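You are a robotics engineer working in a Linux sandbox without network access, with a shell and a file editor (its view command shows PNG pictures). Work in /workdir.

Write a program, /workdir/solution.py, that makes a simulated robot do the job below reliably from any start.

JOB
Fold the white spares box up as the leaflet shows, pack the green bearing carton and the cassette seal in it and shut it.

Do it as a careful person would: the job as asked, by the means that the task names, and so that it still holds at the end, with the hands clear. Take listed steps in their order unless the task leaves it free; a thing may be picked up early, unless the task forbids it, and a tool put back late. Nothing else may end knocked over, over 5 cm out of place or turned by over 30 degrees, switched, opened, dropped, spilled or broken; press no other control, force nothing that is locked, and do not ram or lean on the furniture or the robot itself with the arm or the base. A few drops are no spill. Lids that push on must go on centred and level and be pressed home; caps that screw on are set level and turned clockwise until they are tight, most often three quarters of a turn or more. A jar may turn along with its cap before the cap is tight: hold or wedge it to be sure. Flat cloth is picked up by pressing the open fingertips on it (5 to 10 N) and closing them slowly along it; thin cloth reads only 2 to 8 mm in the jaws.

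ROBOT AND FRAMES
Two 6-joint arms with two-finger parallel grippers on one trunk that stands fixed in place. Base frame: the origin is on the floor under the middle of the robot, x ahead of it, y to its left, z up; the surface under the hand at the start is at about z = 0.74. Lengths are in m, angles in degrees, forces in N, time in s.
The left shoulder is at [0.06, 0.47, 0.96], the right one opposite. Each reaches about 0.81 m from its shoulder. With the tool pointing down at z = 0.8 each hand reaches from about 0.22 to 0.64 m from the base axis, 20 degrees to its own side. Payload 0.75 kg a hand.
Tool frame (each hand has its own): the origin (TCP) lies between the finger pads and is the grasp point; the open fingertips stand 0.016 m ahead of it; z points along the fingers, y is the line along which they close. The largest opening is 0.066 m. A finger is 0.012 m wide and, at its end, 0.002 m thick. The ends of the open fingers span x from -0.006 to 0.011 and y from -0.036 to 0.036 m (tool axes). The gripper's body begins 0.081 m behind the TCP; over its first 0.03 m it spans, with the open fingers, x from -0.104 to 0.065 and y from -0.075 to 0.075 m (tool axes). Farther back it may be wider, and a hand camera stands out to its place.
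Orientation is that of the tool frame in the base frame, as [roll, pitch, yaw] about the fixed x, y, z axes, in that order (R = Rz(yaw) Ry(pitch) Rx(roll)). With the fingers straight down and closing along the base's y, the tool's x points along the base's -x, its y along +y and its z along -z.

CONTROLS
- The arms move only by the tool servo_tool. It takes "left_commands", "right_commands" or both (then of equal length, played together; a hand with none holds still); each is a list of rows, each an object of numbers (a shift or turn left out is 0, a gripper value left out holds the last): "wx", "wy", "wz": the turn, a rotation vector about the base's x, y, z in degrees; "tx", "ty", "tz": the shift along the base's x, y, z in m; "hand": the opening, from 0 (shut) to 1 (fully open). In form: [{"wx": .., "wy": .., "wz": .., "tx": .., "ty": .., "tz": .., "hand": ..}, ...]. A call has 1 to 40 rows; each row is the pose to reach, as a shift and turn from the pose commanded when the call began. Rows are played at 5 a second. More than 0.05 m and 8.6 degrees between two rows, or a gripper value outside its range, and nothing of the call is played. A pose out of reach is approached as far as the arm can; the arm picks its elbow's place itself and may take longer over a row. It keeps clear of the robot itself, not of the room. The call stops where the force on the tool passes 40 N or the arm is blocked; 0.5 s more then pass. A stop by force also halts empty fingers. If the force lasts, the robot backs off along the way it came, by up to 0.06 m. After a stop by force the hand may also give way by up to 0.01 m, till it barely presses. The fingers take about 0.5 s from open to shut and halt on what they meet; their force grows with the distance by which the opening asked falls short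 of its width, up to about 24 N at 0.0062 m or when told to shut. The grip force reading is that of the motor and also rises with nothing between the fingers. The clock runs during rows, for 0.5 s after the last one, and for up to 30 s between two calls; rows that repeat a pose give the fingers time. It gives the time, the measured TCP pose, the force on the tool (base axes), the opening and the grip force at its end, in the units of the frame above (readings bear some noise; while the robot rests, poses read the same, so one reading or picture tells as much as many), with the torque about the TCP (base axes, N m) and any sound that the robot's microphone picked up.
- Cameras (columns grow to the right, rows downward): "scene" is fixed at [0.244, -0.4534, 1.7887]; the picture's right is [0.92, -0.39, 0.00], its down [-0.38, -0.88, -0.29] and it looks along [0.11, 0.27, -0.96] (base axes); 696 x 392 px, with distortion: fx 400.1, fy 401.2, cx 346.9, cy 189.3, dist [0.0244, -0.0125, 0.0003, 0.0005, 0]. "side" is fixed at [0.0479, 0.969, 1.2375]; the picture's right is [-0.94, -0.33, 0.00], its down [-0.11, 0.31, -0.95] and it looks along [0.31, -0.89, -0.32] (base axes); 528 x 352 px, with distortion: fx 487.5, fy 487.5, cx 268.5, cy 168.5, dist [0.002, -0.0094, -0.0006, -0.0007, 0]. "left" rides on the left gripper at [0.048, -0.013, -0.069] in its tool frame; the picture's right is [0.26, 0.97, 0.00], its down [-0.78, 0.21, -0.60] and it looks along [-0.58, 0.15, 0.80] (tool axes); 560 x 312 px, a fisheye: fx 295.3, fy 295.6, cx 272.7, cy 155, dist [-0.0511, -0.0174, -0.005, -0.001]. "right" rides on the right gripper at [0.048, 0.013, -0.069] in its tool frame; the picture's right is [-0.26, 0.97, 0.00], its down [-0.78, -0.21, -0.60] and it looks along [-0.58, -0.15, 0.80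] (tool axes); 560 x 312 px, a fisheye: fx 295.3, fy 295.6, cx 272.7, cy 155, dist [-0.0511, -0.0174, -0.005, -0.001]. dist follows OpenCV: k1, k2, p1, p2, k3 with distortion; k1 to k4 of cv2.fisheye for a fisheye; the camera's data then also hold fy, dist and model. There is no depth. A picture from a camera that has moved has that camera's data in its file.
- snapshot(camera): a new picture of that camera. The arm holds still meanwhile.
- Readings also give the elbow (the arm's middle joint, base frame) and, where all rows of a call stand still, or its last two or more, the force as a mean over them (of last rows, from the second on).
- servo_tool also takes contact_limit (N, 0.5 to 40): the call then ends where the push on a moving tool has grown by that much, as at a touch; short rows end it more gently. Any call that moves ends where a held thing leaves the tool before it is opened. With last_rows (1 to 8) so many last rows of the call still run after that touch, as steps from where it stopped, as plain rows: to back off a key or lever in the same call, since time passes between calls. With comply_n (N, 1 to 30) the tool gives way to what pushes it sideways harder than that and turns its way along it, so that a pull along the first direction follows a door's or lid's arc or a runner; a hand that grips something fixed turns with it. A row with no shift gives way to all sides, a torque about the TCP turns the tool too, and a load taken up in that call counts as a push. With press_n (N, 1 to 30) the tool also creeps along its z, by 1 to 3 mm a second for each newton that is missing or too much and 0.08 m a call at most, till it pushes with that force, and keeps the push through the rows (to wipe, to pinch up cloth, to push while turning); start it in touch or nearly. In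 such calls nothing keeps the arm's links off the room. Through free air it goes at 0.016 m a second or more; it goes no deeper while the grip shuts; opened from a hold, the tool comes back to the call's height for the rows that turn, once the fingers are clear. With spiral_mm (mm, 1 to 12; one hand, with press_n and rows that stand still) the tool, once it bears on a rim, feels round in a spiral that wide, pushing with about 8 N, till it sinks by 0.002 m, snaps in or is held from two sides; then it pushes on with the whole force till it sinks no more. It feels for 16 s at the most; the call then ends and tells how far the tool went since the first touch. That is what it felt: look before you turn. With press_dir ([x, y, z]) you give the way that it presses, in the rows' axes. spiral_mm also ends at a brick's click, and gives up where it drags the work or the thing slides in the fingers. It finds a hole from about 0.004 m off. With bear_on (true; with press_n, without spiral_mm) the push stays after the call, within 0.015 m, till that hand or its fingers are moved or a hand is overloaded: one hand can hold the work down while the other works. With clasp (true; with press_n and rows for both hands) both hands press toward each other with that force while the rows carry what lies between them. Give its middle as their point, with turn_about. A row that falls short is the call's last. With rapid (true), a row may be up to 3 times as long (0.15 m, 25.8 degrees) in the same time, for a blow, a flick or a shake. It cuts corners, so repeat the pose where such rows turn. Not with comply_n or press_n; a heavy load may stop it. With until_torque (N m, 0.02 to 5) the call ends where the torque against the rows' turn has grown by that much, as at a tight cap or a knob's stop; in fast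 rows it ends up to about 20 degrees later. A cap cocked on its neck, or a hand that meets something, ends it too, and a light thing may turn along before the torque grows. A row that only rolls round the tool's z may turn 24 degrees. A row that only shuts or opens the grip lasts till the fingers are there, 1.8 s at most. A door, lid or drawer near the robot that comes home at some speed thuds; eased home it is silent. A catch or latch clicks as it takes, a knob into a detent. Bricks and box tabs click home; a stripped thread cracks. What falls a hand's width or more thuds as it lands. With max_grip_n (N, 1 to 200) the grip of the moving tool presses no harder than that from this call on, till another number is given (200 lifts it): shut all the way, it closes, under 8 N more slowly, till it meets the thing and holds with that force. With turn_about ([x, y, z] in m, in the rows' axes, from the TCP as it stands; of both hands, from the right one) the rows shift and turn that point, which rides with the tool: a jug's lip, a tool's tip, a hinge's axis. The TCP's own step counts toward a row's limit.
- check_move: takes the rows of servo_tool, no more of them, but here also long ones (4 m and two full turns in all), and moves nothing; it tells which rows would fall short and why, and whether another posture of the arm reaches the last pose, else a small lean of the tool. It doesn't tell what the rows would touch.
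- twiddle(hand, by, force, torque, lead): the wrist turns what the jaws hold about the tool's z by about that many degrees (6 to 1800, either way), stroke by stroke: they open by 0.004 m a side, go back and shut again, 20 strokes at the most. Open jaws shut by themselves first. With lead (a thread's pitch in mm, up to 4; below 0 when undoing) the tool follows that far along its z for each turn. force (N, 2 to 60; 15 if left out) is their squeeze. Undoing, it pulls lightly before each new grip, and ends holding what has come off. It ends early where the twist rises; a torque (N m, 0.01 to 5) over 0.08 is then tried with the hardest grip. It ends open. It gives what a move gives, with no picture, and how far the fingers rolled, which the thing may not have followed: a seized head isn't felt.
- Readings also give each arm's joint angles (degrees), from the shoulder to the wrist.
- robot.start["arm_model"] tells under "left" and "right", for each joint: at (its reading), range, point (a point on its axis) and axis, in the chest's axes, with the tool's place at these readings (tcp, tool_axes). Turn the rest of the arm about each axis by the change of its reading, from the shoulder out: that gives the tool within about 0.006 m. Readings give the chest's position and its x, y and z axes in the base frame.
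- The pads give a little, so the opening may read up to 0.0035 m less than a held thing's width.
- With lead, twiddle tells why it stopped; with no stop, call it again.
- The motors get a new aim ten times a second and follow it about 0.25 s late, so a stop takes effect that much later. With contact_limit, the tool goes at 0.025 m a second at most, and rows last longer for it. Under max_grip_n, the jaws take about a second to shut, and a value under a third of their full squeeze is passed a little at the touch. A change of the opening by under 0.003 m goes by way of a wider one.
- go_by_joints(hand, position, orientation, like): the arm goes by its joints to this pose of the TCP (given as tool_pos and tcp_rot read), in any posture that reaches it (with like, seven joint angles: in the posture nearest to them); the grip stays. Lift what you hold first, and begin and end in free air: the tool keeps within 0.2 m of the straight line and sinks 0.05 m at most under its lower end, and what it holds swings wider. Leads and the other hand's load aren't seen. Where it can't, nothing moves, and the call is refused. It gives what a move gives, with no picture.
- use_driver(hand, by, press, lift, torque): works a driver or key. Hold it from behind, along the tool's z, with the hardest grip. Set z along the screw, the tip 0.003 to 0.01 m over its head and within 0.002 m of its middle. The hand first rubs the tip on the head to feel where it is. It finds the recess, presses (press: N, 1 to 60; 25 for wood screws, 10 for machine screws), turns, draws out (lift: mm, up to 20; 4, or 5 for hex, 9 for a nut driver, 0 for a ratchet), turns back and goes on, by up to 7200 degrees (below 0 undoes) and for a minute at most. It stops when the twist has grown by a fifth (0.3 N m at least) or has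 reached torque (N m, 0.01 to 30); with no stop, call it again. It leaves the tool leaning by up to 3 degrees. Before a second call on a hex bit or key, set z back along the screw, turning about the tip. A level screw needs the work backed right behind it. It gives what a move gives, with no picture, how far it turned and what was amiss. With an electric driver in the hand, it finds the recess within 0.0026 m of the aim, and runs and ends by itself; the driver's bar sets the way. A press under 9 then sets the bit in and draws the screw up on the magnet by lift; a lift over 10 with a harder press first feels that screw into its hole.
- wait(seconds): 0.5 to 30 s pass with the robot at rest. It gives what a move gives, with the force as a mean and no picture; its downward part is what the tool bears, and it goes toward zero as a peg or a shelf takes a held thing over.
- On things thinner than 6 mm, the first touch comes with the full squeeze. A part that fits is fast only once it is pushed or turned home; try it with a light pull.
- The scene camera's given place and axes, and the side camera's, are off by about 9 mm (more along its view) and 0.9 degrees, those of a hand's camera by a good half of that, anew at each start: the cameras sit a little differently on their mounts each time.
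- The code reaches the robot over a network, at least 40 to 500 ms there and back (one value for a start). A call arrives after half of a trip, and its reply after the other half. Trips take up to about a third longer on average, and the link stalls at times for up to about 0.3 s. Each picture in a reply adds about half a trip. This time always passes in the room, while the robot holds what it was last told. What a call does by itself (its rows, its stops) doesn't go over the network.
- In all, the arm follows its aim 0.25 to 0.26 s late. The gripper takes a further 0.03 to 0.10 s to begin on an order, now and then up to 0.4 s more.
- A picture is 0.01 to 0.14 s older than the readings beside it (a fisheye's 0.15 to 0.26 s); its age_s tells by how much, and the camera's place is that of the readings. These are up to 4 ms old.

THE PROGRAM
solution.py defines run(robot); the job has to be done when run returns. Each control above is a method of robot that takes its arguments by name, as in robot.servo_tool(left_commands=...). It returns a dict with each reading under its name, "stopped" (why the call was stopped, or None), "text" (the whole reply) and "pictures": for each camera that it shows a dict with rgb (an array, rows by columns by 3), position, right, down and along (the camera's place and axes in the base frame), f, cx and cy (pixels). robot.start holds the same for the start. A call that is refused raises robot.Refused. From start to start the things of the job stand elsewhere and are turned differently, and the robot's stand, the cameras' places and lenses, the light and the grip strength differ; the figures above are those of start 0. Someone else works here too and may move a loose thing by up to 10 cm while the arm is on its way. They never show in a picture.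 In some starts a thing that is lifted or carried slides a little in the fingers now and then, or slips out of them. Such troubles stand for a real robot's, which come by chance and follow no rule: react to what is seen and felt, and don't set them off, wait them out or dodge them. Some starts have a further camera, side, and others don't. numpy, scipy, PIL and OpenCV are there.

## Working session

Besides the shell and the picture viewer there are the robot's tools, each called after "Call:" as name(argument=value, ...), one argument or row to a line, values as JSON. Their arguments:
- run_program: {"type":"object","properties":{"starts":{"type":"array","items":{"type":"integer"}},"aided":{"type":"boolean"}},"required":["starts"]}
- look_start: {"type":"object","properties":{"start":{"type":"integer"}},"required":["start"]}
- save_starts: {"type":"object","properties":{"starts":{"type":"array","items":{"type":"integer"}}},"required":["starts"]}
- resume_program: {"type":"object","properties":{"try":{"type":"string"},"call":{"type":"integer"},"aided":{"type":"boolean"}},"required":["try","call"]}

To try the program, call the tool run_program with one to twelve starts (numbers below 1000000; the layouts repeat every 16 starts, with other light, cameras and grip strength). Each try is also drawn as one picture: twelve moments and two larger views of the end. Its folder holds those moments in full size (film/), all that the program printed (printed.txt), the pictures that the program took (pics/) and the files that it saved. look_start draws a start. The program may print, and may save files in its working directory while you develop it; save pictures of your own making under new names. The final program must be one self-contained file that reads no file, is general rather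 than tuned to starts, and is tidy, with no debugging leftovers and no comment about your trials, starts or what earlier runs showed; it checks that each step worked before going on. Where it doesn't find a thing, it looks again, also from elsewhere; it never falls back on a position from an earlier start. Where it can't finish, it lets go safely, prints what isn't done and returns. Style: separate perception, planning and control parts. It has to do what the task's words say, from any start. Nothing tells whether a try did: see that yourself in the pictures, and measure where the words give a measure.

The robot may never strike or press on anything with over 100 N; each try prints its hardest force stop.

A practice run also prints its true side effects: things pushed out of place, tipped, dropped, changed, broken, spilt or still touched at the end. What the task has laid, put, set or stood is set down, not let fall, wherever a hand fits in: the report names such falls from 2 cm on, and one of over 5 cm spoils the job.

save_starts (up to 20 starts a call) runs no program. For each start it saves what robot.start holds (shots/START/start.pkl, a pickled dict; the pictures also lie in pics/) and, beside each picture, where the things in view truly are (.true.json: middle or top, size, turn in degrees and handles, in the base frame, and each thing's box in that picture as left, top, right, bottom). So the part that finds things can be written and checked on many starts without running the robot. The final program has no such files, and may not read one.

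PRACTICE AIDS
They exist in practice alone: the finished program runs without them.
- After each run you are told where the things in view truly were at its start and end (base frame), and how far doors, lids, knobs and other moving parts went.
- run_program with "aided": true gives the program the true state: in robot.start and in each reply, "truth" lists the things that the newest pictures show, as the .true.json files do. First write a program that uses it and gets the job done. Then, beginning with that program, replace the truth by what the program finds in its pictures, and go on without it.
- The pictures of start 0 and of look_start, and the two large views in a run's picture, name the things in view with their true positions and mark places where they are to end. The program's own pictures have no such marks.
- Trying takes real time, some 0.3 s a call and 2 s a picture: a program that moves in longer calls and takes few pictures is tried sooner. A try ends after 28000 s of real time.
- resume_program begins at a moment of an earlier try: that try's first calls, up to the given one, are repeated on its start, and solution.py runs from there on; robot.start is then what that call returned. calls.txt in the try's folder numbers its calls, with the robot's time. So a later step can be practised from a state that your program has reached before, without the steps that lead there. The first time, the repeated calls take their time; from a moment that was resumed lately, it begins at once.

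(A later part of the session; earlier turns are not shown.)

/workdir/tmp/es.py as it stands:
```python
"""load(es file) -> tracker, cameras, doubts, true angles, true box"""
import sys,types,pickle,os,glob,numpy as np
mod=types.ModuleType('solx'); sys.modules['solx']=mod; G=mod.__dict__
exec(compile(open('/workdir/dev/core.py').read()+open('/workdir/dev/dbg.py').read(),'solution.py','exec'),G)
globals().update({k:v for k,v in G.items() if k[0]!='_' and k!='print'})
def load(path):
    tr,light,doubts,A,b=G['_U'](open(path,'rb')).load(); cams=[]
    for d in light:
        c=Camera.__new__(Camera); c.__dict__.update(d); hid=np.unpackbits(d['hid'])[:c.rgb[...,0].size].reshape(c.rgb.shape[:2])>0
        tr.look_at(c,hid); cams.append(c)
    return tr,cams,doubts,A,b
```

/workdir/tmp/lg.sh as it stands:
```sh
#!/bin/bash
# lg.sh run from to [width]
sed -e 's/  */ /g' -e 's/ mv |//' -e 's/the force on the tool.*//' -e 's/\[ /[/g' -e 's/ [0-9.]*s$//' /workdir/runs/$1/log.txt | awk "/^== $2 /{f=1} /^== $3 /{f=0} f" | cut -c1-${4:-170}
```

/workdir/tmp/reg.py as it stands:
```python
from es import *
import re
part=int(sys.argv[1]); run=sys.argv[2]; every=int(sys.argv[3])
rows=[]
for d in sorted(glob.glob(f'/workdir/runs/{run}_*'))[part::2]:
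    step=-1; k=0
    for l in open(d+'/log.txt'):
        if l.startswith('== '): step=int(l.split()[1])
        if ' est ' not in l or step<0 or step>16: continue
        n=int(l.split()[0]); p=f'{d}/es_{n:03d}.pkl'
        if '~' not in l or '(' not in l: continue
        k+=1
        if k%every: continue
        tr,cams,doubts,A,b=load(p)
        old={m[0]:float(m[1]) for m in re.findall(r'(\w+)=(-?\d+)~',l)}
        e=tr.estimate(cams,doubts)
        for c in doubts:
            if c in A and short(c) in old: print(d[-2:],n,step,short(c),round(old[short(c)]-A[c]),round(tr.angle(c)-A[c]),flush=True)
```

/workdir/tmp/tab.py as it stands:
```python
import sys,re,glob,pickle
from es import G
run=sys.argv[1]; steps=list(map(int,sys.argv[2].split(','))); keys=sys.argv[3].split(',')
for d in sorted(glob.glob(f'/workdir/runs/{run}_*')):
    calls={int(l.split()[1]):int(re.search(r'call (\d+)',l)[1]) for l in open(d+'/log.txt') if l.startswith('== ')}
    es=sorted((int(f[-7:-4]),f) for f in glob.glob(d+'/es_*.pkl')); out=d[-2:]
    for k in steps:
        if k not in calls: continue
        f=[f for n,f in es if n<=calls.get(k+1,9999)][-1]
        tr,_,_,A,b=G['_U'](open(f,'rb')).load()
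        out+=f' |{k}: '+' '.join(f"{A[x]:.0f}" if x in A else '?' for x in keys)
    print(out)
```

```bash
cd /workdir/tmp; for s in 33 35 45; do echo "### $s"; ./lg.sh 060_start$s 0 1 170 | cut -c1-150 | head -44; done
```

```text
### 33
== 0 crease the near side: call 18 t=53.90
 21 est s1.00/288 l0.92/86 box [397.7 -91.9 -9.1] err [3.7 -3.9 -0.1]
 26 est s0.99/186 r0.91/23 box [397. -92.4 -9.2] err [3. -4.4 -0.2]
 29 l [-68 176 5] e[3.5 -1.4 0.9] F[1 -1 7] w0 | r [0 -124 2] e[-0.1 1.1 -0.5] F[-2 -2 13] w0 [394 -88 741 -9 0]
 34 est s1.00/326 box [432.9 -224.7 -16.3] err [2.9 -3.7 -0.3]
 37 est s1.00/291 l0.86/96 box [432.3 -224. -16.4] err [2.3 -3. -0.4]
 40 l [-110 83 4] e[0. -0.8 0.3] F[1 0 21] w0 [430 -221 742 -16 0]
 44 est s0.98/191 r0.83/81 box [430.2 -222.1 -16.6] err [1.2 -4.1 -0.6]
 48 r [123 57 5] e[-0. -6.6 -0.4] F[-18 -8 20] w64 [429 -217 742 -16 0]
 49 r [111 59 6] e[-2.7 -4.1 1.5] F[18 -2 2] w66 [425 -218 742 -17 0]
 50 r [65 87 56] e[-40.9 27.5 -0.7] F[10 5 -4] w66 [423 -218 742 -17 0]
 54 est s0.99/192 r0.84/79 box [423.8 -222.6 -17.7] err [0.8 -4.6 -0.7]
 56 r [125 61 5] e[1.7 -2.8 0. ] F[-11 -5 17] w64 [423 -218 742 -17 0]
 57 r [112 60 8] e[-2.2 -3.4 3.5] F[7 -8 1] w66 [419 -220 742 -18 0]
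 58 r [62 87 58] e[-44.6 27.1 -0.7] F[10 6 -4] w66 [418 -220 742 -18 0]
 62 est s0.98/186 r0.87/69 box [419.6 -223.9 -18.6] err [1.6 -3.9 -0.6]
 66 r [124 58 5] e[1.2 -6.2 0.5] F[-15 -6 19] w64 [418 -220 742 -18 0]
 67 r [113 59 7] e[-0.4 -4.6 1.7] F[16 -5 -2] w66 [418 -220 742 -18 0]
 68 r [107 60 65] e[-1.5 0.8 7.6] F[20 -1 -3] w66 back=4 far=4 front=2 near=13 [415 -219 763 -18 13]
 70 r [66 87 60] e[-42.1 28. 2.6] F[-8 -4 2] w66 back=0 far=0 near=2 [418 -220 746 -18 2]
 72 r [124 64 7] e[1.1 0.4 1.4] F[-10 -3 2] w66 near=7 [418 -220 741 -18 0]
 76 est s1.00/326 box [419.6 -223.9 -18.6] err [1.6 -3.9 -0.6] near=4~2.2(0.97)
 78 est s1.00/326 r0.91/92 box [419.6 -223.4 -18.6] err [1.6 -3.4 -0.6] near=7~0.8(0.93)
 82 est s1.00/278 l0.82/98 box [419.6 -223.7 -18.6] err [1.6 -3.7 -0.6]
 87 l [-108 82 6] e[-0.2 0.1 0.9] F[3 -7 19] w0 near=3 [418 -220 746 -18 3]
 91 est s0.90/182 r0.74/66 box [419.4 -221.2 -18.7] err [2.4 -4.2 -0.7]
 95 r [122 57 5] e[-1.1 -6.3 -0.2] F[-4 -2 20] w64 [417 -216 744 -18 2]
 96 r [111 60 7] e[-3. -4. 2.1] F[13 -5 1] w66 [415 -215 744 -18 2]
 97 r [100 61 68] e[-4.6 1.3 6.8] F[17 -2 -1] w66 back=4 near=16 [410 -214 768 -17 16]
 99 r [66 85 63] e[-39. 25.1 2.2] F[-6 -4 4] w66 back=6 far=6 front=4 lid=2 near=26 [405 -211 784 -17 26]
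 101 r [122 64 5] e[-0.9 -0.2 -0.4] F[-11 -3 3] w66 back=0 far=20 front=0 [424 -233 742 -19 0]
 105 est s0.99/326 box [426.6 -237.3 -19.6] err [3.6 -4.3 -0.6] near=17~1.6(0.97)T25
 107 est s1.00/325 r0.75/171 box [426.4 -237. -19.5] err [3.4 -4. -0.5] near=21~1.0(0.98)T25
### 35
== 0 crease the near side: call 19 t=49.60
 22 est s0.98/259 l0.89/106 box [425.4 -255. -25.4] err [0.4 4. -0.4]
 28 est s0.99/271 r1.00/69 box [425.3 -255.1 -25.4] err [0.3 3.9 -0.4]
 32 l [-71 176 7] e[0.1 -1.9 1.8] F[-1 2 10] w0 | r [-1 -125 4] e[-1.2 -0.1 1.1] F[-1 0 20] w0 [425 -259 741 -25 0]
 37 est s0.98/271 box [432.3 -234.7 -18.8] err [0.3 4.3 0.2]
 41 est s0.98/257 l0.84/165 box [432.1 -234.6 -18.8] err [0.1 4.4 0.2]
 44 l [-107 82 8] e[0. -1.4 2. ] F[4 -8 23] w0 [432 -240 742 -19 0]
 48 est s0.99/197 r0.78/79 box [430.3 -232.7 -18.6] err [-0.7 4.3 0.4]
 54 r [125 61 7] e[2.5 -2.9 2.2] F[-15 -6 16] w64 [431 -236 742 -19 0]
 55 r [110 62 9] e[-3.8 -1.5 1.7] F[25 -1 -1] w66 [425 -237 742 -20 0]
 56 r [102 63 66] e[-2.7 0.9 6.8] F[20 -2 -3] w66 back=4 far=4 front=2 near=12 [421 -237 762 -20 12]
 58 r [61 91 59] e[-43.8 28.5 -0.2] F[-10 -5 2] w66 back=-0 far=0 near=-0 [423 -238 742 -20 0]
 60 r [122 66 8] e[-1.2 2.1 2. ] F[-15 -6 7] w65 [423 -236 742 -20 0]
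 65 est s0.99/270 box [422.4 -232.4 -20.4] err [-0.6 3.6 -0.4] near=0~2.9(0.96)T-0
 67 est s1.00/270 r0.98/87 box [422.5 -232.3 -20.4] err [-0.5 3.7 -0.4] near=1~1.0(0.97)T-0
 71 est s1.00/242 l0.89/136 box [422.4 -232.3 -20.4] err [-0.6 3.7 -0.4]
 75 l [-106 83 7] e[1.5 1.3 2. ] F[8 -15 18] w0 [422 -235 742 -20 0]
 79 est s0.99/184 r0.80/74 box [420.1 -227.1 -20.1] err [-0.9 3.9 -0.1]
 82 r [125 61 7] e[2.2 -3.2 2.3] F[-10 -5 16] w64 [421 -231 742 -20 0]
 83 r [109 62 9] e[-4.7 -1.8 1.8] F[19 -3 1] w66 [413 -232 742 -22 0]
 84 r [58 88 64] e[-45.6 26.4 0.8] F[9 4 -5] w66 [410 -232 742 -22 0]
 88 est s0.98/185 r0.76/75 box [409.4 -228.2 -22.3] err [-0.6 3.8 -0.3]
 90 r [124 64 6] e[1.1 -0.2 2.1] F[-11 -5 16] w64 [410 -232 742 -22 0]
 91 r [113 65 8] e[-0.8 0.2 2.1] F[27 -3 -1] w66 [409 -232 742 -23 0]
 92 r [105 66 69] e[-2.3 1.4 6.8] F[13 -6 -3] w66 back=2 far=4 near=13 [407 -231 764 -22 14]
 94 r [58 95 64] e[-49.1 30.4 1.8] F[-9 -5 2] w66 back=0 far=0 near=0 [409 -232 742 -22 0]
 96 r [120 68 7] e[-2.4 3.6 1.8] F[-14 -5 5] w65 near=3 [409 -232 741 -22 0]
 100 est s0.99/254 box [408.7 -227.8 -22.1] err [-0.3 4.2 -0.1] near=1~2.8(0.95)
 102 est s0.99/254 r0.99/85 box [408.8 -227.7 -22.1] err [-0.2 4.3 -0.1] near=4~1.0(0.96)
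 106 est s0.99/247 l0.87/107 box [408.8 -227.7 -22.1] err [-0.2 4.3 -0.1]
 112 est s0.99/270 r0.98/64 box [408.9 -227.8 -22.1] err [-0.1 4.2 -0.1]
 114 l [-68 179 7] e[3.5 0.9 2.1] F[1 -2 7] w0 | r [-1 -125 4] e[-0.9 -0.3 0.8] F[0 -1 22] w0 front=-0 [409 -232 741 -22 0]
 119 est s1.00/272 box [430.6 -233.4 -17.6] err [-0.4 3.6 0.4]
 122 est s1.00/242 l0.82/131 box [430.5 -233.5 -17.6] err [-0.5 3.5 0.4]
 128 l [-108 81 7] e[0.4 -0.9 1.8] F[2 -5 22] w0 near=1 [430 -236 743 -18 1]
 132 est s0.99/187 r0.83/72 box [428.1 -227.3 -17.4] err [0.1 4.7 -0.4]
 135 r [125 60 6] e[1.8 -3.4 1.3] F[-12 -5 15] w64 [428 -231 743 -17 1]
 136 r [111 62 8] e[-3. -1.3 1.7] F[21 -3 0] w66 [426 -230 743 -17 1]
 137 r [100 67 73] e[-4.2 4.1 7.8] F[19 -1 -1] w66 back=5 far=3 front=2 near=16 [423 -227 768 -16 16]
 139 r [66 90 68] e[-38.4 27.2 3. ] F[-9 -6 3] w66 back=8 front=4 near=27 [417 -224 786 -16 27]
 141 r [123 66 7] e[0.6 2.2 1.3] F[-13 -6 4] w66 back=1 far=28 front=0 [444 -253 745 -18 2]
 145 est s0.99/273 box [438.2 -247.5 -16.2] err [0.2 4.5 -0.2] near=6~3.6(0.95)T26
 147 est s0.99/273 r0.61/123 box [437.8 -248.3 -16.1] err [-0.2 3.7 -0.1] near=16~2.2(0.78)T26
 149 est s0.99/273 r0.45/196 box [438. -248.1 -16.1] err [0. 3.9 -0.1] near=24~0.8(0.97)T26
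### 45
== 0 crease the near side: call 18 t=50.10
 21 est s0.99/289 l0.80/83 box [489.9 -194.7 18.2] err [-3.1 0.3 0.2]
 26 est s0.98/224 r0.92/49 box [490.2 -194.5 18.2] err [-2.8 0.5 0.2]
 29 l [-74 174 7] e[0.7 -2.2 1.8] F[-1 1 9] w0 | r [1 -125 4] e[0.7 -0.3 1.3] F[0 0 13] w0 [493 -195 741 18 0]
 34 est s0.98/325 box [475. -214.8 -8.6] err [-2. 0.2 0.4]
 37 est s1.00/284 l0.89/93 box [474.9 -214.7 -8.6] err [-2.1 0.3 0.4]
 44 est s1.00/202 r0.98/45 box [474.6 -214.9 -8.6] err [-2.4 0.1 0.4]
 46 l [-70 175 7] e[1.7 -1.9 1.6] F[4 -6 9] w0 | r [0 -125 3] e[0.2 -0. 0.8] F[1 0 18] w0 [477 -215 741 -9 0]
 51 est s0.99/325 box [464. -214.5 -17.7] err [-2. 0.5 0.3]
 54 est s1.00/284 l0.85/110 box [463.8 -214.3 -17.7] err [-2.2 0.7 0.3]
 57 l [-107 83 7] e[1. 0.5 1.6] F[2 -3 20] w0 [466 -214 742 -18 0]
 61 est s0.98/181 r0.88/90 box [461.7 -210.3 -17.5] err [-2.3 -0.3 0.5]
 67 r [123 57 6] e[0.3 -6. 0.9] F[-23 -8 22] w63 [464 -210 742 -18 0]
 68 r [110 55 7] e[-3.5 -7.3 0.8] F[21 -2 2] w66 [459 -211 742 -19 0]
 69 r [64 81 58] e[-41.1 25.6 0.3] F[11 5 -5] w66 [456 -212 742 -20 0]
 73 est s0.99/185 r0.89/90 box [454.2 -212. -19.8] err [-1.8 -0. 0.2]
 76 r [124 57 7] e[1. -5.6 1.1] F[-12 -5 18] w64 [456 -212 742 -20 0]
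 77 r [112 54 8] e[-1.7 -8.1 0.9] F[19 -3 2] w66 [455 -213 742 -21 0]
 78 r [64 79 57] e[-43.4 24.9 -1.1] F[11 4 -4] w66 [451 -214 742 -22 0]
 82 est s0.99/190 r0.89/89 box [449.1 -214.2 -21.7] err [-1.9 -0.2 0.3]
 84 r [122 57 7] e[-0.3 -5.8 1.3] F[-20 -8 22] w64 [451 -214 742 -22 0]
 85 r [112 56 7] e[-1.5 -6.7 0.6] F[18 -3 1] w66 [450 -214 742 -22 0]
 86 r [63 81 56] e[-44.5 24.8 -1.9] F[12 4 -5] w66 [448 -215 742 -23 0]
 90 est s0.97/196 r0.89/90 box [446.1 -215.3 -22.6] err [-1.9 -0.3 0.4]
 93 r [126 59 7] e[3. -4.6 1.4] F[-13 -5 19] w64 [448 -215 742 -23 0]
 94 r [113 58 8] e[-1.3 -4.9 1.5] F[15 -5 0] w66 [447 -216 742 -23 0]
 95 r [105 58 64] e[-2.4 -0.5 5.5] F[19 -3 -3] w66 back=-2 far=3 near=12 [442 -216 763 -24 13]
 97 r [105 62 66] e[-2.2 3.5 7. ] F[3 -8 4] w66 far=1 front=3 [444 -214 764 -23 13]
 99 r [123 63 8] e[0.6 0. 2. ] F[-15 -5 6] w65 back=0 front=-0 near=18 [430 -200 742 -16 0]
 103 est s1.00/325 box [428.9 -200.9 -15.8] err [-1.1 -0.9 0.2] near=6~3.2(0.97)
 105 est s1.00/325 r0.98/89 box [429. -199.5 -15.8] err [-1. 0.5 0.2] near=16~1.2(0.98)
```

```bash
cd /workdir/tmp; ./lg.sh 060_start39 15 17 190 | grep -v " est "; ./lg.sh 060_start39 17 99 190 | grep -E "seal|carton"; echo; for s in 33 35 36 37 40 41 42 44 46; do ./lg.sh 060_start$s 15 17 190 | grep -E "by scene" | tail -2 | sed -E 's/ by scene//' | tr '\n' ' ' | cut -c1-260; echo; done; cat a.txt b.txt | wc -l
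```

```text
== 15 pack the bearing carton: call 449 t=1466.20
 451 bearing carton by left: True q0.64 [0.5794 0.1729 -39. ] true ([0.58, 0.174, 0.754], 51.0)
 packing left room 4 tilt 23 to -58 br -58 tip [322. 200. 8.] rim:4(b25) inner:4(b25) (0.1s)
 454 bearing carton by left: True q0.61 [0.5746 0.1746 -37. ] true ([0.58, 0.174, 0.754], 51.0)
 packing left room 4 tilt 23 to -56 br -56 tip [319. 203. 8.] rim:4(b25) front:4(b25) (0.1s)
 456 l [317 204 6] e[-1.2 1. -2.1] F[1 -1 3] w56 [347 -122 741 18 0]
 457 l [316 207 33] e[-2.3 3.4 -5.2] F[0 0 -7] w56 [347 -122 741 18 0]
 458 l [30 11 72] e[-1.4 0.9 -1.7] F[-7 14 0] w56 back=39 [347 -122 741 18 0]
 461 l [29 12 6] e[-1.8 3. -1.4] F[-3 6 9] w66 [348 -124 741 18 0]
 463 bearing carton by left: True q0.55 [0.3711 -0.107 28. ] true ([0.371, -0.101, 0.753], 31.0)
 465 bearing carton by scene: True q0.80 [0.3718 -0.1013 -59. ] true ([0.371, -0.101, 0.753], 31.0)
== 16 pack the cassette seal: call 466 t=1509.50
 468 cassette seal by left: True q0.89 [0.5085 0.2373 0. ] true ([0.509, 0.238, 0.752], -132.0)
 packing left room 3 tilt 16 to -46 br -46 tip [277. 286. 8.] block6:3(b6) inner:8(b3) (0.4s)
 471 cassette seal by left: True q0.75 [0.5049 0.2375 0. ] true ([0.509, 0.238, 0.752], -132.0)
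 473 l [272 288 7] e[-1.7 0.6 -0.4] F[1 0 5] w50 [348 -124 741 18 0]
 474 l [272 290 37] e[-1.9 1.8 -0.8] F[1 1 -5] w50 [348 -124 741 18 0]
 475 l [-19 43 73] e[-1.5 0.3 -0.3] F[-6 13 0] w50 [348 -124 741 18 0]
 478 l [-21 42 6] e[-2.1 0. -1.2] F[0 0 11] w66 [352 -132 741 19 0]
 480 cassette seal by left: True q0.78 [0.315 -0.105 0. ] true ([0.315, -0.098, 0.761], -173.0)
 482 bearing carton by scene: True q0.76 [0.3787 -0.1092 26. ] true ([0.375, -0.11, 0.753], 32.0)
 482 cassette seal by scene: True q0.83 [0.3152 -0.0966 0. ] true ([0.315, -0.098, 0.761], -173.0)
 517 bearing carton by scene: False q0.35 [0.3787 -0.1092 26. ] true ([0.372, -0.105, 0.753], 32.0)
 517 cassette seal by scene: False q0.35 [0.3152 -0.0966 0. ] true ([0.312, -0.094, 0.761], -173.0)

 515 bearing carton: True q0.81 [0.358 -0.134 -57. ] true ([0.356, -0.129, 0.753], 124.0) 

 609 bearing carton: True q0.63 [0.3702 -0.1435 35. ] true ([0.369, -0.149, 0.753], -144.0) 

 514 bearing carton: True q0.82 [0.3779 -0.1154 29. ] true ([0.375, -0.111, 0.753], 35.0)  514 cassette seal: True q0.39 [0.3157 -0.1032 0. ] true ([0.317, -0.101, 0.762], -116.0) 

 522 bearing carton: True q0.82 [0.3592 -0.1314 36. ] true ([0.361, -0.131, 0.753], 125.0) 

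 494 bearing carton: True q0.81 [0.3885 -0.1173 -40. ] true ([0.385, -0.119, 0.753], 48.0) 

 503 bearing carton: True q0.78 [0.3848 -0.1322 37. ] true ([0.382, -0.137, 0.753], 35.0) 

 470 bearing carton: True q0.82 [0.3662 -0.1361 32. ] true ([0.362, -0.135, 0.753], -58.0) 

 512 bearing carton: True q0.78 [0.368 -0.1325 34. ] true ([0.368, -0.135, 0.753], 34.0) 

 679 bearing carton: True q0.78 [0.3673 -0.1345 21. ] true ([0.368, -0.133, 0.753], 19.0) 

253
```

```bash
cd /workdir/tmp; pgrep -f reg.py | wc -l; cat a.txt b.txt | awk '{k=$3" "$4; n[k]++; o[k]+=($5<0?-$5:$5); w[k]+=($6<0?-$6:$6)} END{for(k in n) printf "%s n%d old %.1f new %.1f\n",k,n[k],o[k]/n[k],w[k]/n[k]}' | sort -n | column -c 170; cat a.txt b.txt | awk '{a=($5<0?-$5:$5); b=($6<0?-$6:$6); if (b>a+4) print}' | column -c 170
```

```text
0
bash: column: command not found
bash: column: command not found
```

```bash
cd /workdir/tmp; cat a.txt b.txt | awk '{k=$3" "$4; n[k]++; o[k]+=($5<0?-$5:$5); w[k]+=($6<0?-$6:$6)} END{for(k in n) printf "%s n%d %.1f>%.1f\n",k,n[k],o[k]/n[k],w[k]/n[k]}' | sort -n | tr '\n' ';'; echo; cat a.txt b.txt | awk '{a=($5<0?-$5:$5); b=($6<0?-$6:$6); if (b>a+4||a>b+4||b>8) print}' | tr '\n' ';'
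```

```text
0 near n11 3.5>3.4;1 near n16 3.4>3.4;2 far n1 2.0>2.0;2 fbe n8 2.1>2.1;3 nbe n6 2.8>3.2;3 near n6 0.8>0.7;4 fbe n15 1.5>1.4;5 nbe n13 1.7>1.7;10 back n13 0.3>0.4;10 flap n13 0.3>0.5;10 lid n13 0.5>0.5;11 back n15 2.1>1.5;11 flap n15 3.4>4.7;11 lid n15 3.4>3.1;12 back n10 2.1>2.8;12 fw n10 2.8>2.2;12 lid n10 2.5>3.6;13 back n8 2.5>1.5;13 lid n8 3.8>2.9;13 nw n8 1.1>1.4;14 back n13 2.7>2.5;14 flap n13 3.8>3.6;14 lid n13 3.8>3.1;
35 147 0 near -10 -10;35 512 12 fw 8 2;35 512 12 lid 0 -7;40 377 11 lid -9 -9;40 377 11 flap 11 12;42 64 0 near -11 -10;42 397 12 back 1 6;42 397 12 lid -2 -8;33 396 11 flap 9 13;33 493 14 flap 17 14;33 493 14 lid -10 -1;36 372 11 flap 4 13;36 376 11 lid -5 -9;36 376 11 flap 12 15;46 219 1 near -12 -12;
```

```bash
cd /workdir/tmp; for s in 32 33 35 36 37 39 40 41 42 44 45 46; do echo -n "$s: "; grep -i "click" ../runs/060_start$s/log.txt | grep -v "^==" | sed -E 's/ +/ /g' | cut -c1-90 | tr '\n' ' ' | cut -c1-250; echo; done; ./lg.sh 060_start42 9 10 200 | grep -v " est " | tail -22
```

```text
32:  ! 334 ['heard: click, click'] 

33:  ! 337 ['heard: click, click'] 

35:  ! 423 ['heard: click, click'] 

36:  ! 318 ['heard: click, click'] 

37:  ! 338 ['heard: click, click'] 

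39:  ! 302 ['heard: click, click'] 

40:  ! 313 ['heard: click, click'] 

41:  ! 324 ['heard: click, click'] 

42:  ! 307 ['heard: click, click'] 

44:  ! 353 ['heard: click, click'] 

45:  ! 359 ['heard: click, click'] Stopped: five tries were not enough to roll the inner wall over until its tabs click. Not  

46:  ! 501 ['heard: click, click'] 

== 9 roll the inner wall over until its tabs click: call 271 t=793.60
 278 r [94 -21 18] e[-3.1 -1.2 -2.3] F[10 4 0] w2 far=86 ffe=83 front=47 nfe=82 [393 -241 742 -1 0]
 279 r [73 104 18] e[-1.8 -0.7 -2.2] F[-9 -8 3] w2 [372 -127 742 6 0]
 280 r [97 -19 20] e[-0.8 1.2 -0.2] F[-8 -6 2] w30 far=83 ffe=80 [372 -127 742 6 0]
 288 r [-19 -37 6] e[-1.9 -1.5 1.8] F[-6 -3 30] w0 [372 -127 741 6 0]
 294 l [-18 86 41] e[-2.6 -2.1 6.2] F[-5 8 17] w60 ffe=102 front=92 inner=52 near=83 nfe=105 rim=42 [373 -127 741 6 0]
 295 l [-17 81 38] e[-1.7 -6.1 11.7] F[-7 11 20] w53 inner=63 rim=38 [373 -127 741 6 0]
 296 l [-19 97 9] e[-3.9 -1.4 -5. ] F[-5 14 7] w8 far=88 ffe=90 front=90 inner=115 near=88 nfe=90 rim=64 [373 -127 741 6 0]
 302 r [85 94 56] e[-0.2 -2.8 -0.2] F[5 5 16] w0 [371 -130 742 6 0]
 303 r [85 93 56] e[-0.3 -3.8 -0.4] F[-1 4 25] w0 [371 -130 742 6 0]
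 304 r [85 93 56] e[-0.4 -4.3 -0.5] F[-6 0 28] w0 [371 -130 742 6 0]
 305 r [85 92 56] e[-0.2 -4.5 -0.9] F[0 6 34] w0 inner=111 rim=69 [371 -130 742 6 0]
 306 l [-22 97 8] e[-5.6 -3.9 -5.5] F[2 1 2] w9 inner=104 rim=77 [371 -130 742 6 0]
 ! 307 ['heard: click, click']
 307 l [-22 97 8] e[-5.9 -4.1 -6. ] F[-3 8 2] w9 inner=101 rim=80 [371 -130 742 6 0]
 308 l [-18 101 8] e[-1.9 -0.2 -5.9] F[2 -5 -1] w50 inner=95 rim=84 [371 -130 742 6 0]
```

```bash
cd /workdir/tmp; python tab.py 060 11,12,13,14 "back,lid,flap,fw,nw"; for s in 32 41 42; do ./lg.sh 060_start$s 12 15 200 | grep -v " est " | grep -v "carton\|seal" | head -20; done
```

```text
32 |11: 35 18 -0 ? ? |12: 34 18 -19 ? ? |13: 32 7 -12 ? ? |14: 34 6 56 ? ?
33 |11: 32 18 -0 ? ? |12: 31 17 -18 ? ? |13: 34 19 -4 ? ? |14: 38 19 54 ? ?
35 |11: 36 16 -0 ? ? |12: 35 16 -15 ? ? |13: 37 17 -2 ? ? |14: 39 17 54 ? ?
36 |11: 34 18 -0 ? ? |12: 32 18 -0 ? ? |13: 34 16 -3 ? ? |14: 38 16 55 ? ?
37 |11: 35 18 -0 ? ? |12: 34 18 -19 ? ? |13: 34 14 -19 ? ? |14: 39 15 54 ? ?
39 |11: 37 18 -0 ? ? |12: 36 18 -19 ? ? |13: 36 18 -15 ? ? |14: 39 19 54 ? ?
40 |11: 34 18 -0 ? ? |12: 33 17 1 ? ? |13: 33 18 -2 ? ? |14: 40 19 54 ? ?
41 |11: 36 18 -0 ? ? |12: 34 18 1 ? ? |13: 34 10 -3 ? ? |14: 37 11 56 ? ?
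42 |11: 33 18 -0 ? ? |12: 32 18 -17 ? ? |13: 32 12 -17 ? ? |14: 38 14 55 ? ?
44 |11: 35 18 -0 ? ? |12: 34 18 -19 ? ? |13: 34 18 -6 ? ? |14: 39 19 53 ? ?
45
46 |11: 37 18 -0 ? ? |12: 36 18 1 ? ? |13: 37 15 -15 ? ? |14: 38 15 54 ? ?
== 12 fold in the far wing: call 394 t=1076.00
 401 r [97 -21 19] e[-0.4 -0.7 -0.7] F[10 7 1] w2 back=35 lid=18 [377 -130 744 4 1]
 402 r [83 -37 19] e[-0.2 -0.6 -0.6] F[11 9 -1] w2 [367 -134 744 -4 1]
 403 r [98 -21 20] e[0.6 -1.1 0.4] F[10 7 -4] w30 [367 -135 741 -4 0]
 415 l [-30 36 3] e[0.4 1.4 -1.2] F[2 -3 18] w0 [367 -135 741 -4 0]
 423 r [94 -152 196] e[1.6 -1.5 -0.2] F[-8 -4 -1] w36 fw=90 flap=-19 [367 -131 741 -2 0]
== 13 fold in the near wing: call 431 t=1189.10
 437 r [97 -20 20] e[-0.6 0.3 0.2] F[8 5 -1] w2 [367 -129 744 -2 1]
 438 r [82 4 20] e[4. -3.6 -0.3] F[-7 -8 5] w2 [351 -139 744 19 1]
 439 r [97 -21 17] e[-0.4 -0.8 -2.6] F[-5 -5 1] w30 [351 -139 741 19 0]
 450 l [-12 26 3] e[0.3 0.5 -1.1] F[2 -5 20] w0 [352 -141 741 19 0]
 458 r [-91 -197 181] e[0.8 -2. -0.4] F[6 2 0] w36 back=32 flap=-12 lid=7 nw=86 [353 -137 741 20 0]
== 14 fold in the flap: call 464 t=1288.10
 pin left room 6 tilt 22 to -87 br -55 tip [-29. 35. 5.] lid:6(b23) other:6(b26) (0.6s)
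 471 l [-29 33 6] e[0.3 -1.8 1.3] F[-2 4 20] w0 [353 -138 741 20 0]
 479 r [2 -169 241] e[1.5 -2.9 1.4] F[7 8 1] w36 flap=56 lid=14 [352 -135 741 20 0]
== 12 fold in the far wing: call 378 t=1118.40
 side_grip right room 6 tilt 3 to -0 br -90 tip [-101. -20. 70.] block0:6(b10) joints:12(b0) (0.0s)
 387 r [-98 -23 18] e[-0.2 -2.9 -1.6] F[-3 -4 2] w2 back=35 lid=18 [376 -122 743 5 1]
 388 r [-103 -13 18] e[-1.3 -2.2 -2.1] F[-2 -3 2] w2 [374 -129 743 -5 1]
 389 r [-97 -20 19] e[0.5 0.1 -0.6] F[-4 -6 2] w30 [374 -129 741 -5 0]
 398 l [-31 34 5] e[-0. -1.6 1.2] F[2 -6 17] w0 [374 -128 741 -5 0]
 406 r [93 -150 197] e[1. 0.2 1.1] F[-9 -6 -2] w36 fw=91 [374 -123 741 -4 0]
== 13 fold in the near wing: call 412 t=1221.00
 418 r [98 -20 19] e[0.3 -0.5 -0.7] F[9 6 1] w2 [373 -120 744 -3 1]
 419 r [93 15 19] e[2.7 -3.2 -0.7] F[-9 -9 3] w2 [364 -122 744 18 1]
 420 r [98 -20 19] e[0.1 -0.5 -1.4] F[-8 -6 1] w30 [365 -122 741 19 0]
 430 l [-10 25 5] e[2.2 -0.8 1.2] F[4 -9 18] w0 [365 -123 741 19 0]
 438 r [-93 -196 181] e[-0.6 -0.9 -0.2] F[7 3 1] w36 flap=-3 lid=11 nw=87 [364 -118 741 19 0]
== 14 fold in the flap: call 444 t=1317.30
 453 l [-14 25 5] e[-1.4 -1.1 0.9] F[5 -10 24] w0 back=34 [364 -119 741 19 0]
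 461 r [-29 -167 240] e[1.1 -1.4 0.7] F[6 8 1] w36 back=54 flap=55 lid=15 [364 -115 741 19 0]
== 12 fold in the far wing: call 367 t=1049.00
 373 r [96 -22 17] e[-1.9 -1.6 -3.2] F[7 5 0] w2 back=33 lid=18 [370 -121 744 5 1]
 374 r [81 -43 16] e[-1.8 -1.5 -3.6] F[10 8 0] w2 [360 -130 744 -3 2]
 375 r [97 -22 18] e[-1. -1.9 -1.7] F[4 4 -4] w30 [360 -130 741 -3 0]
 384 l [-31 35 6] e[-0.6 -0.2 1.6] F[-1 3 19] w0 [361 -132 741 -3 0]
 392 r [92 -151 196] e[0.1 -0. 0.1] F[-7 -4 0] w36 fw=88 flap=-17 [361 -129 741 -2 0]
== 13 fold in the near wing: call 400 t=1152.50
 406 r [97 -19 18] e[-0.8 0.7 -1.7] F[10 7 0] w2 [360 -127 743 -2 1]
 407 r [83 6 18] e[5.3 -4.3 -1.6] F[-1 -2 6] w2 [346 -135 744 18 1]
 408 r [97 -19 17] e[-0.2 0.7 -2.9] F[-6 -5 1] w30 [347 -135 741 18 0]
 417 l [-11 25 6] e[2. -1.3 1.8] F[2 -2 17] w0 [346 -135 741 18 0]
 425 r [-92 -196 182] e[-0.5 -0.2 1. ] F[6 2 1] w36 lid=13 nw=87 [346 -131 741 18 0]
== 14 fold in the flap: call 431 t=1240.90
 pin left room 5 tilt 22 to -108 br 35 tip [-13. 26. 5.] other:5(b26) joints:6(b0) (0.6s)
 437 l [-11 24 6] e[1.1 -2.2 1.6] F[-2 -1 19] w0 [345 -129 741 18 0]
 445 r [-29 -167 241] e[0.5 -0.8 1.4] F[5 7 0] w36 back=53 flap=55 lid=16 [345 -125 741 19 0]
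```

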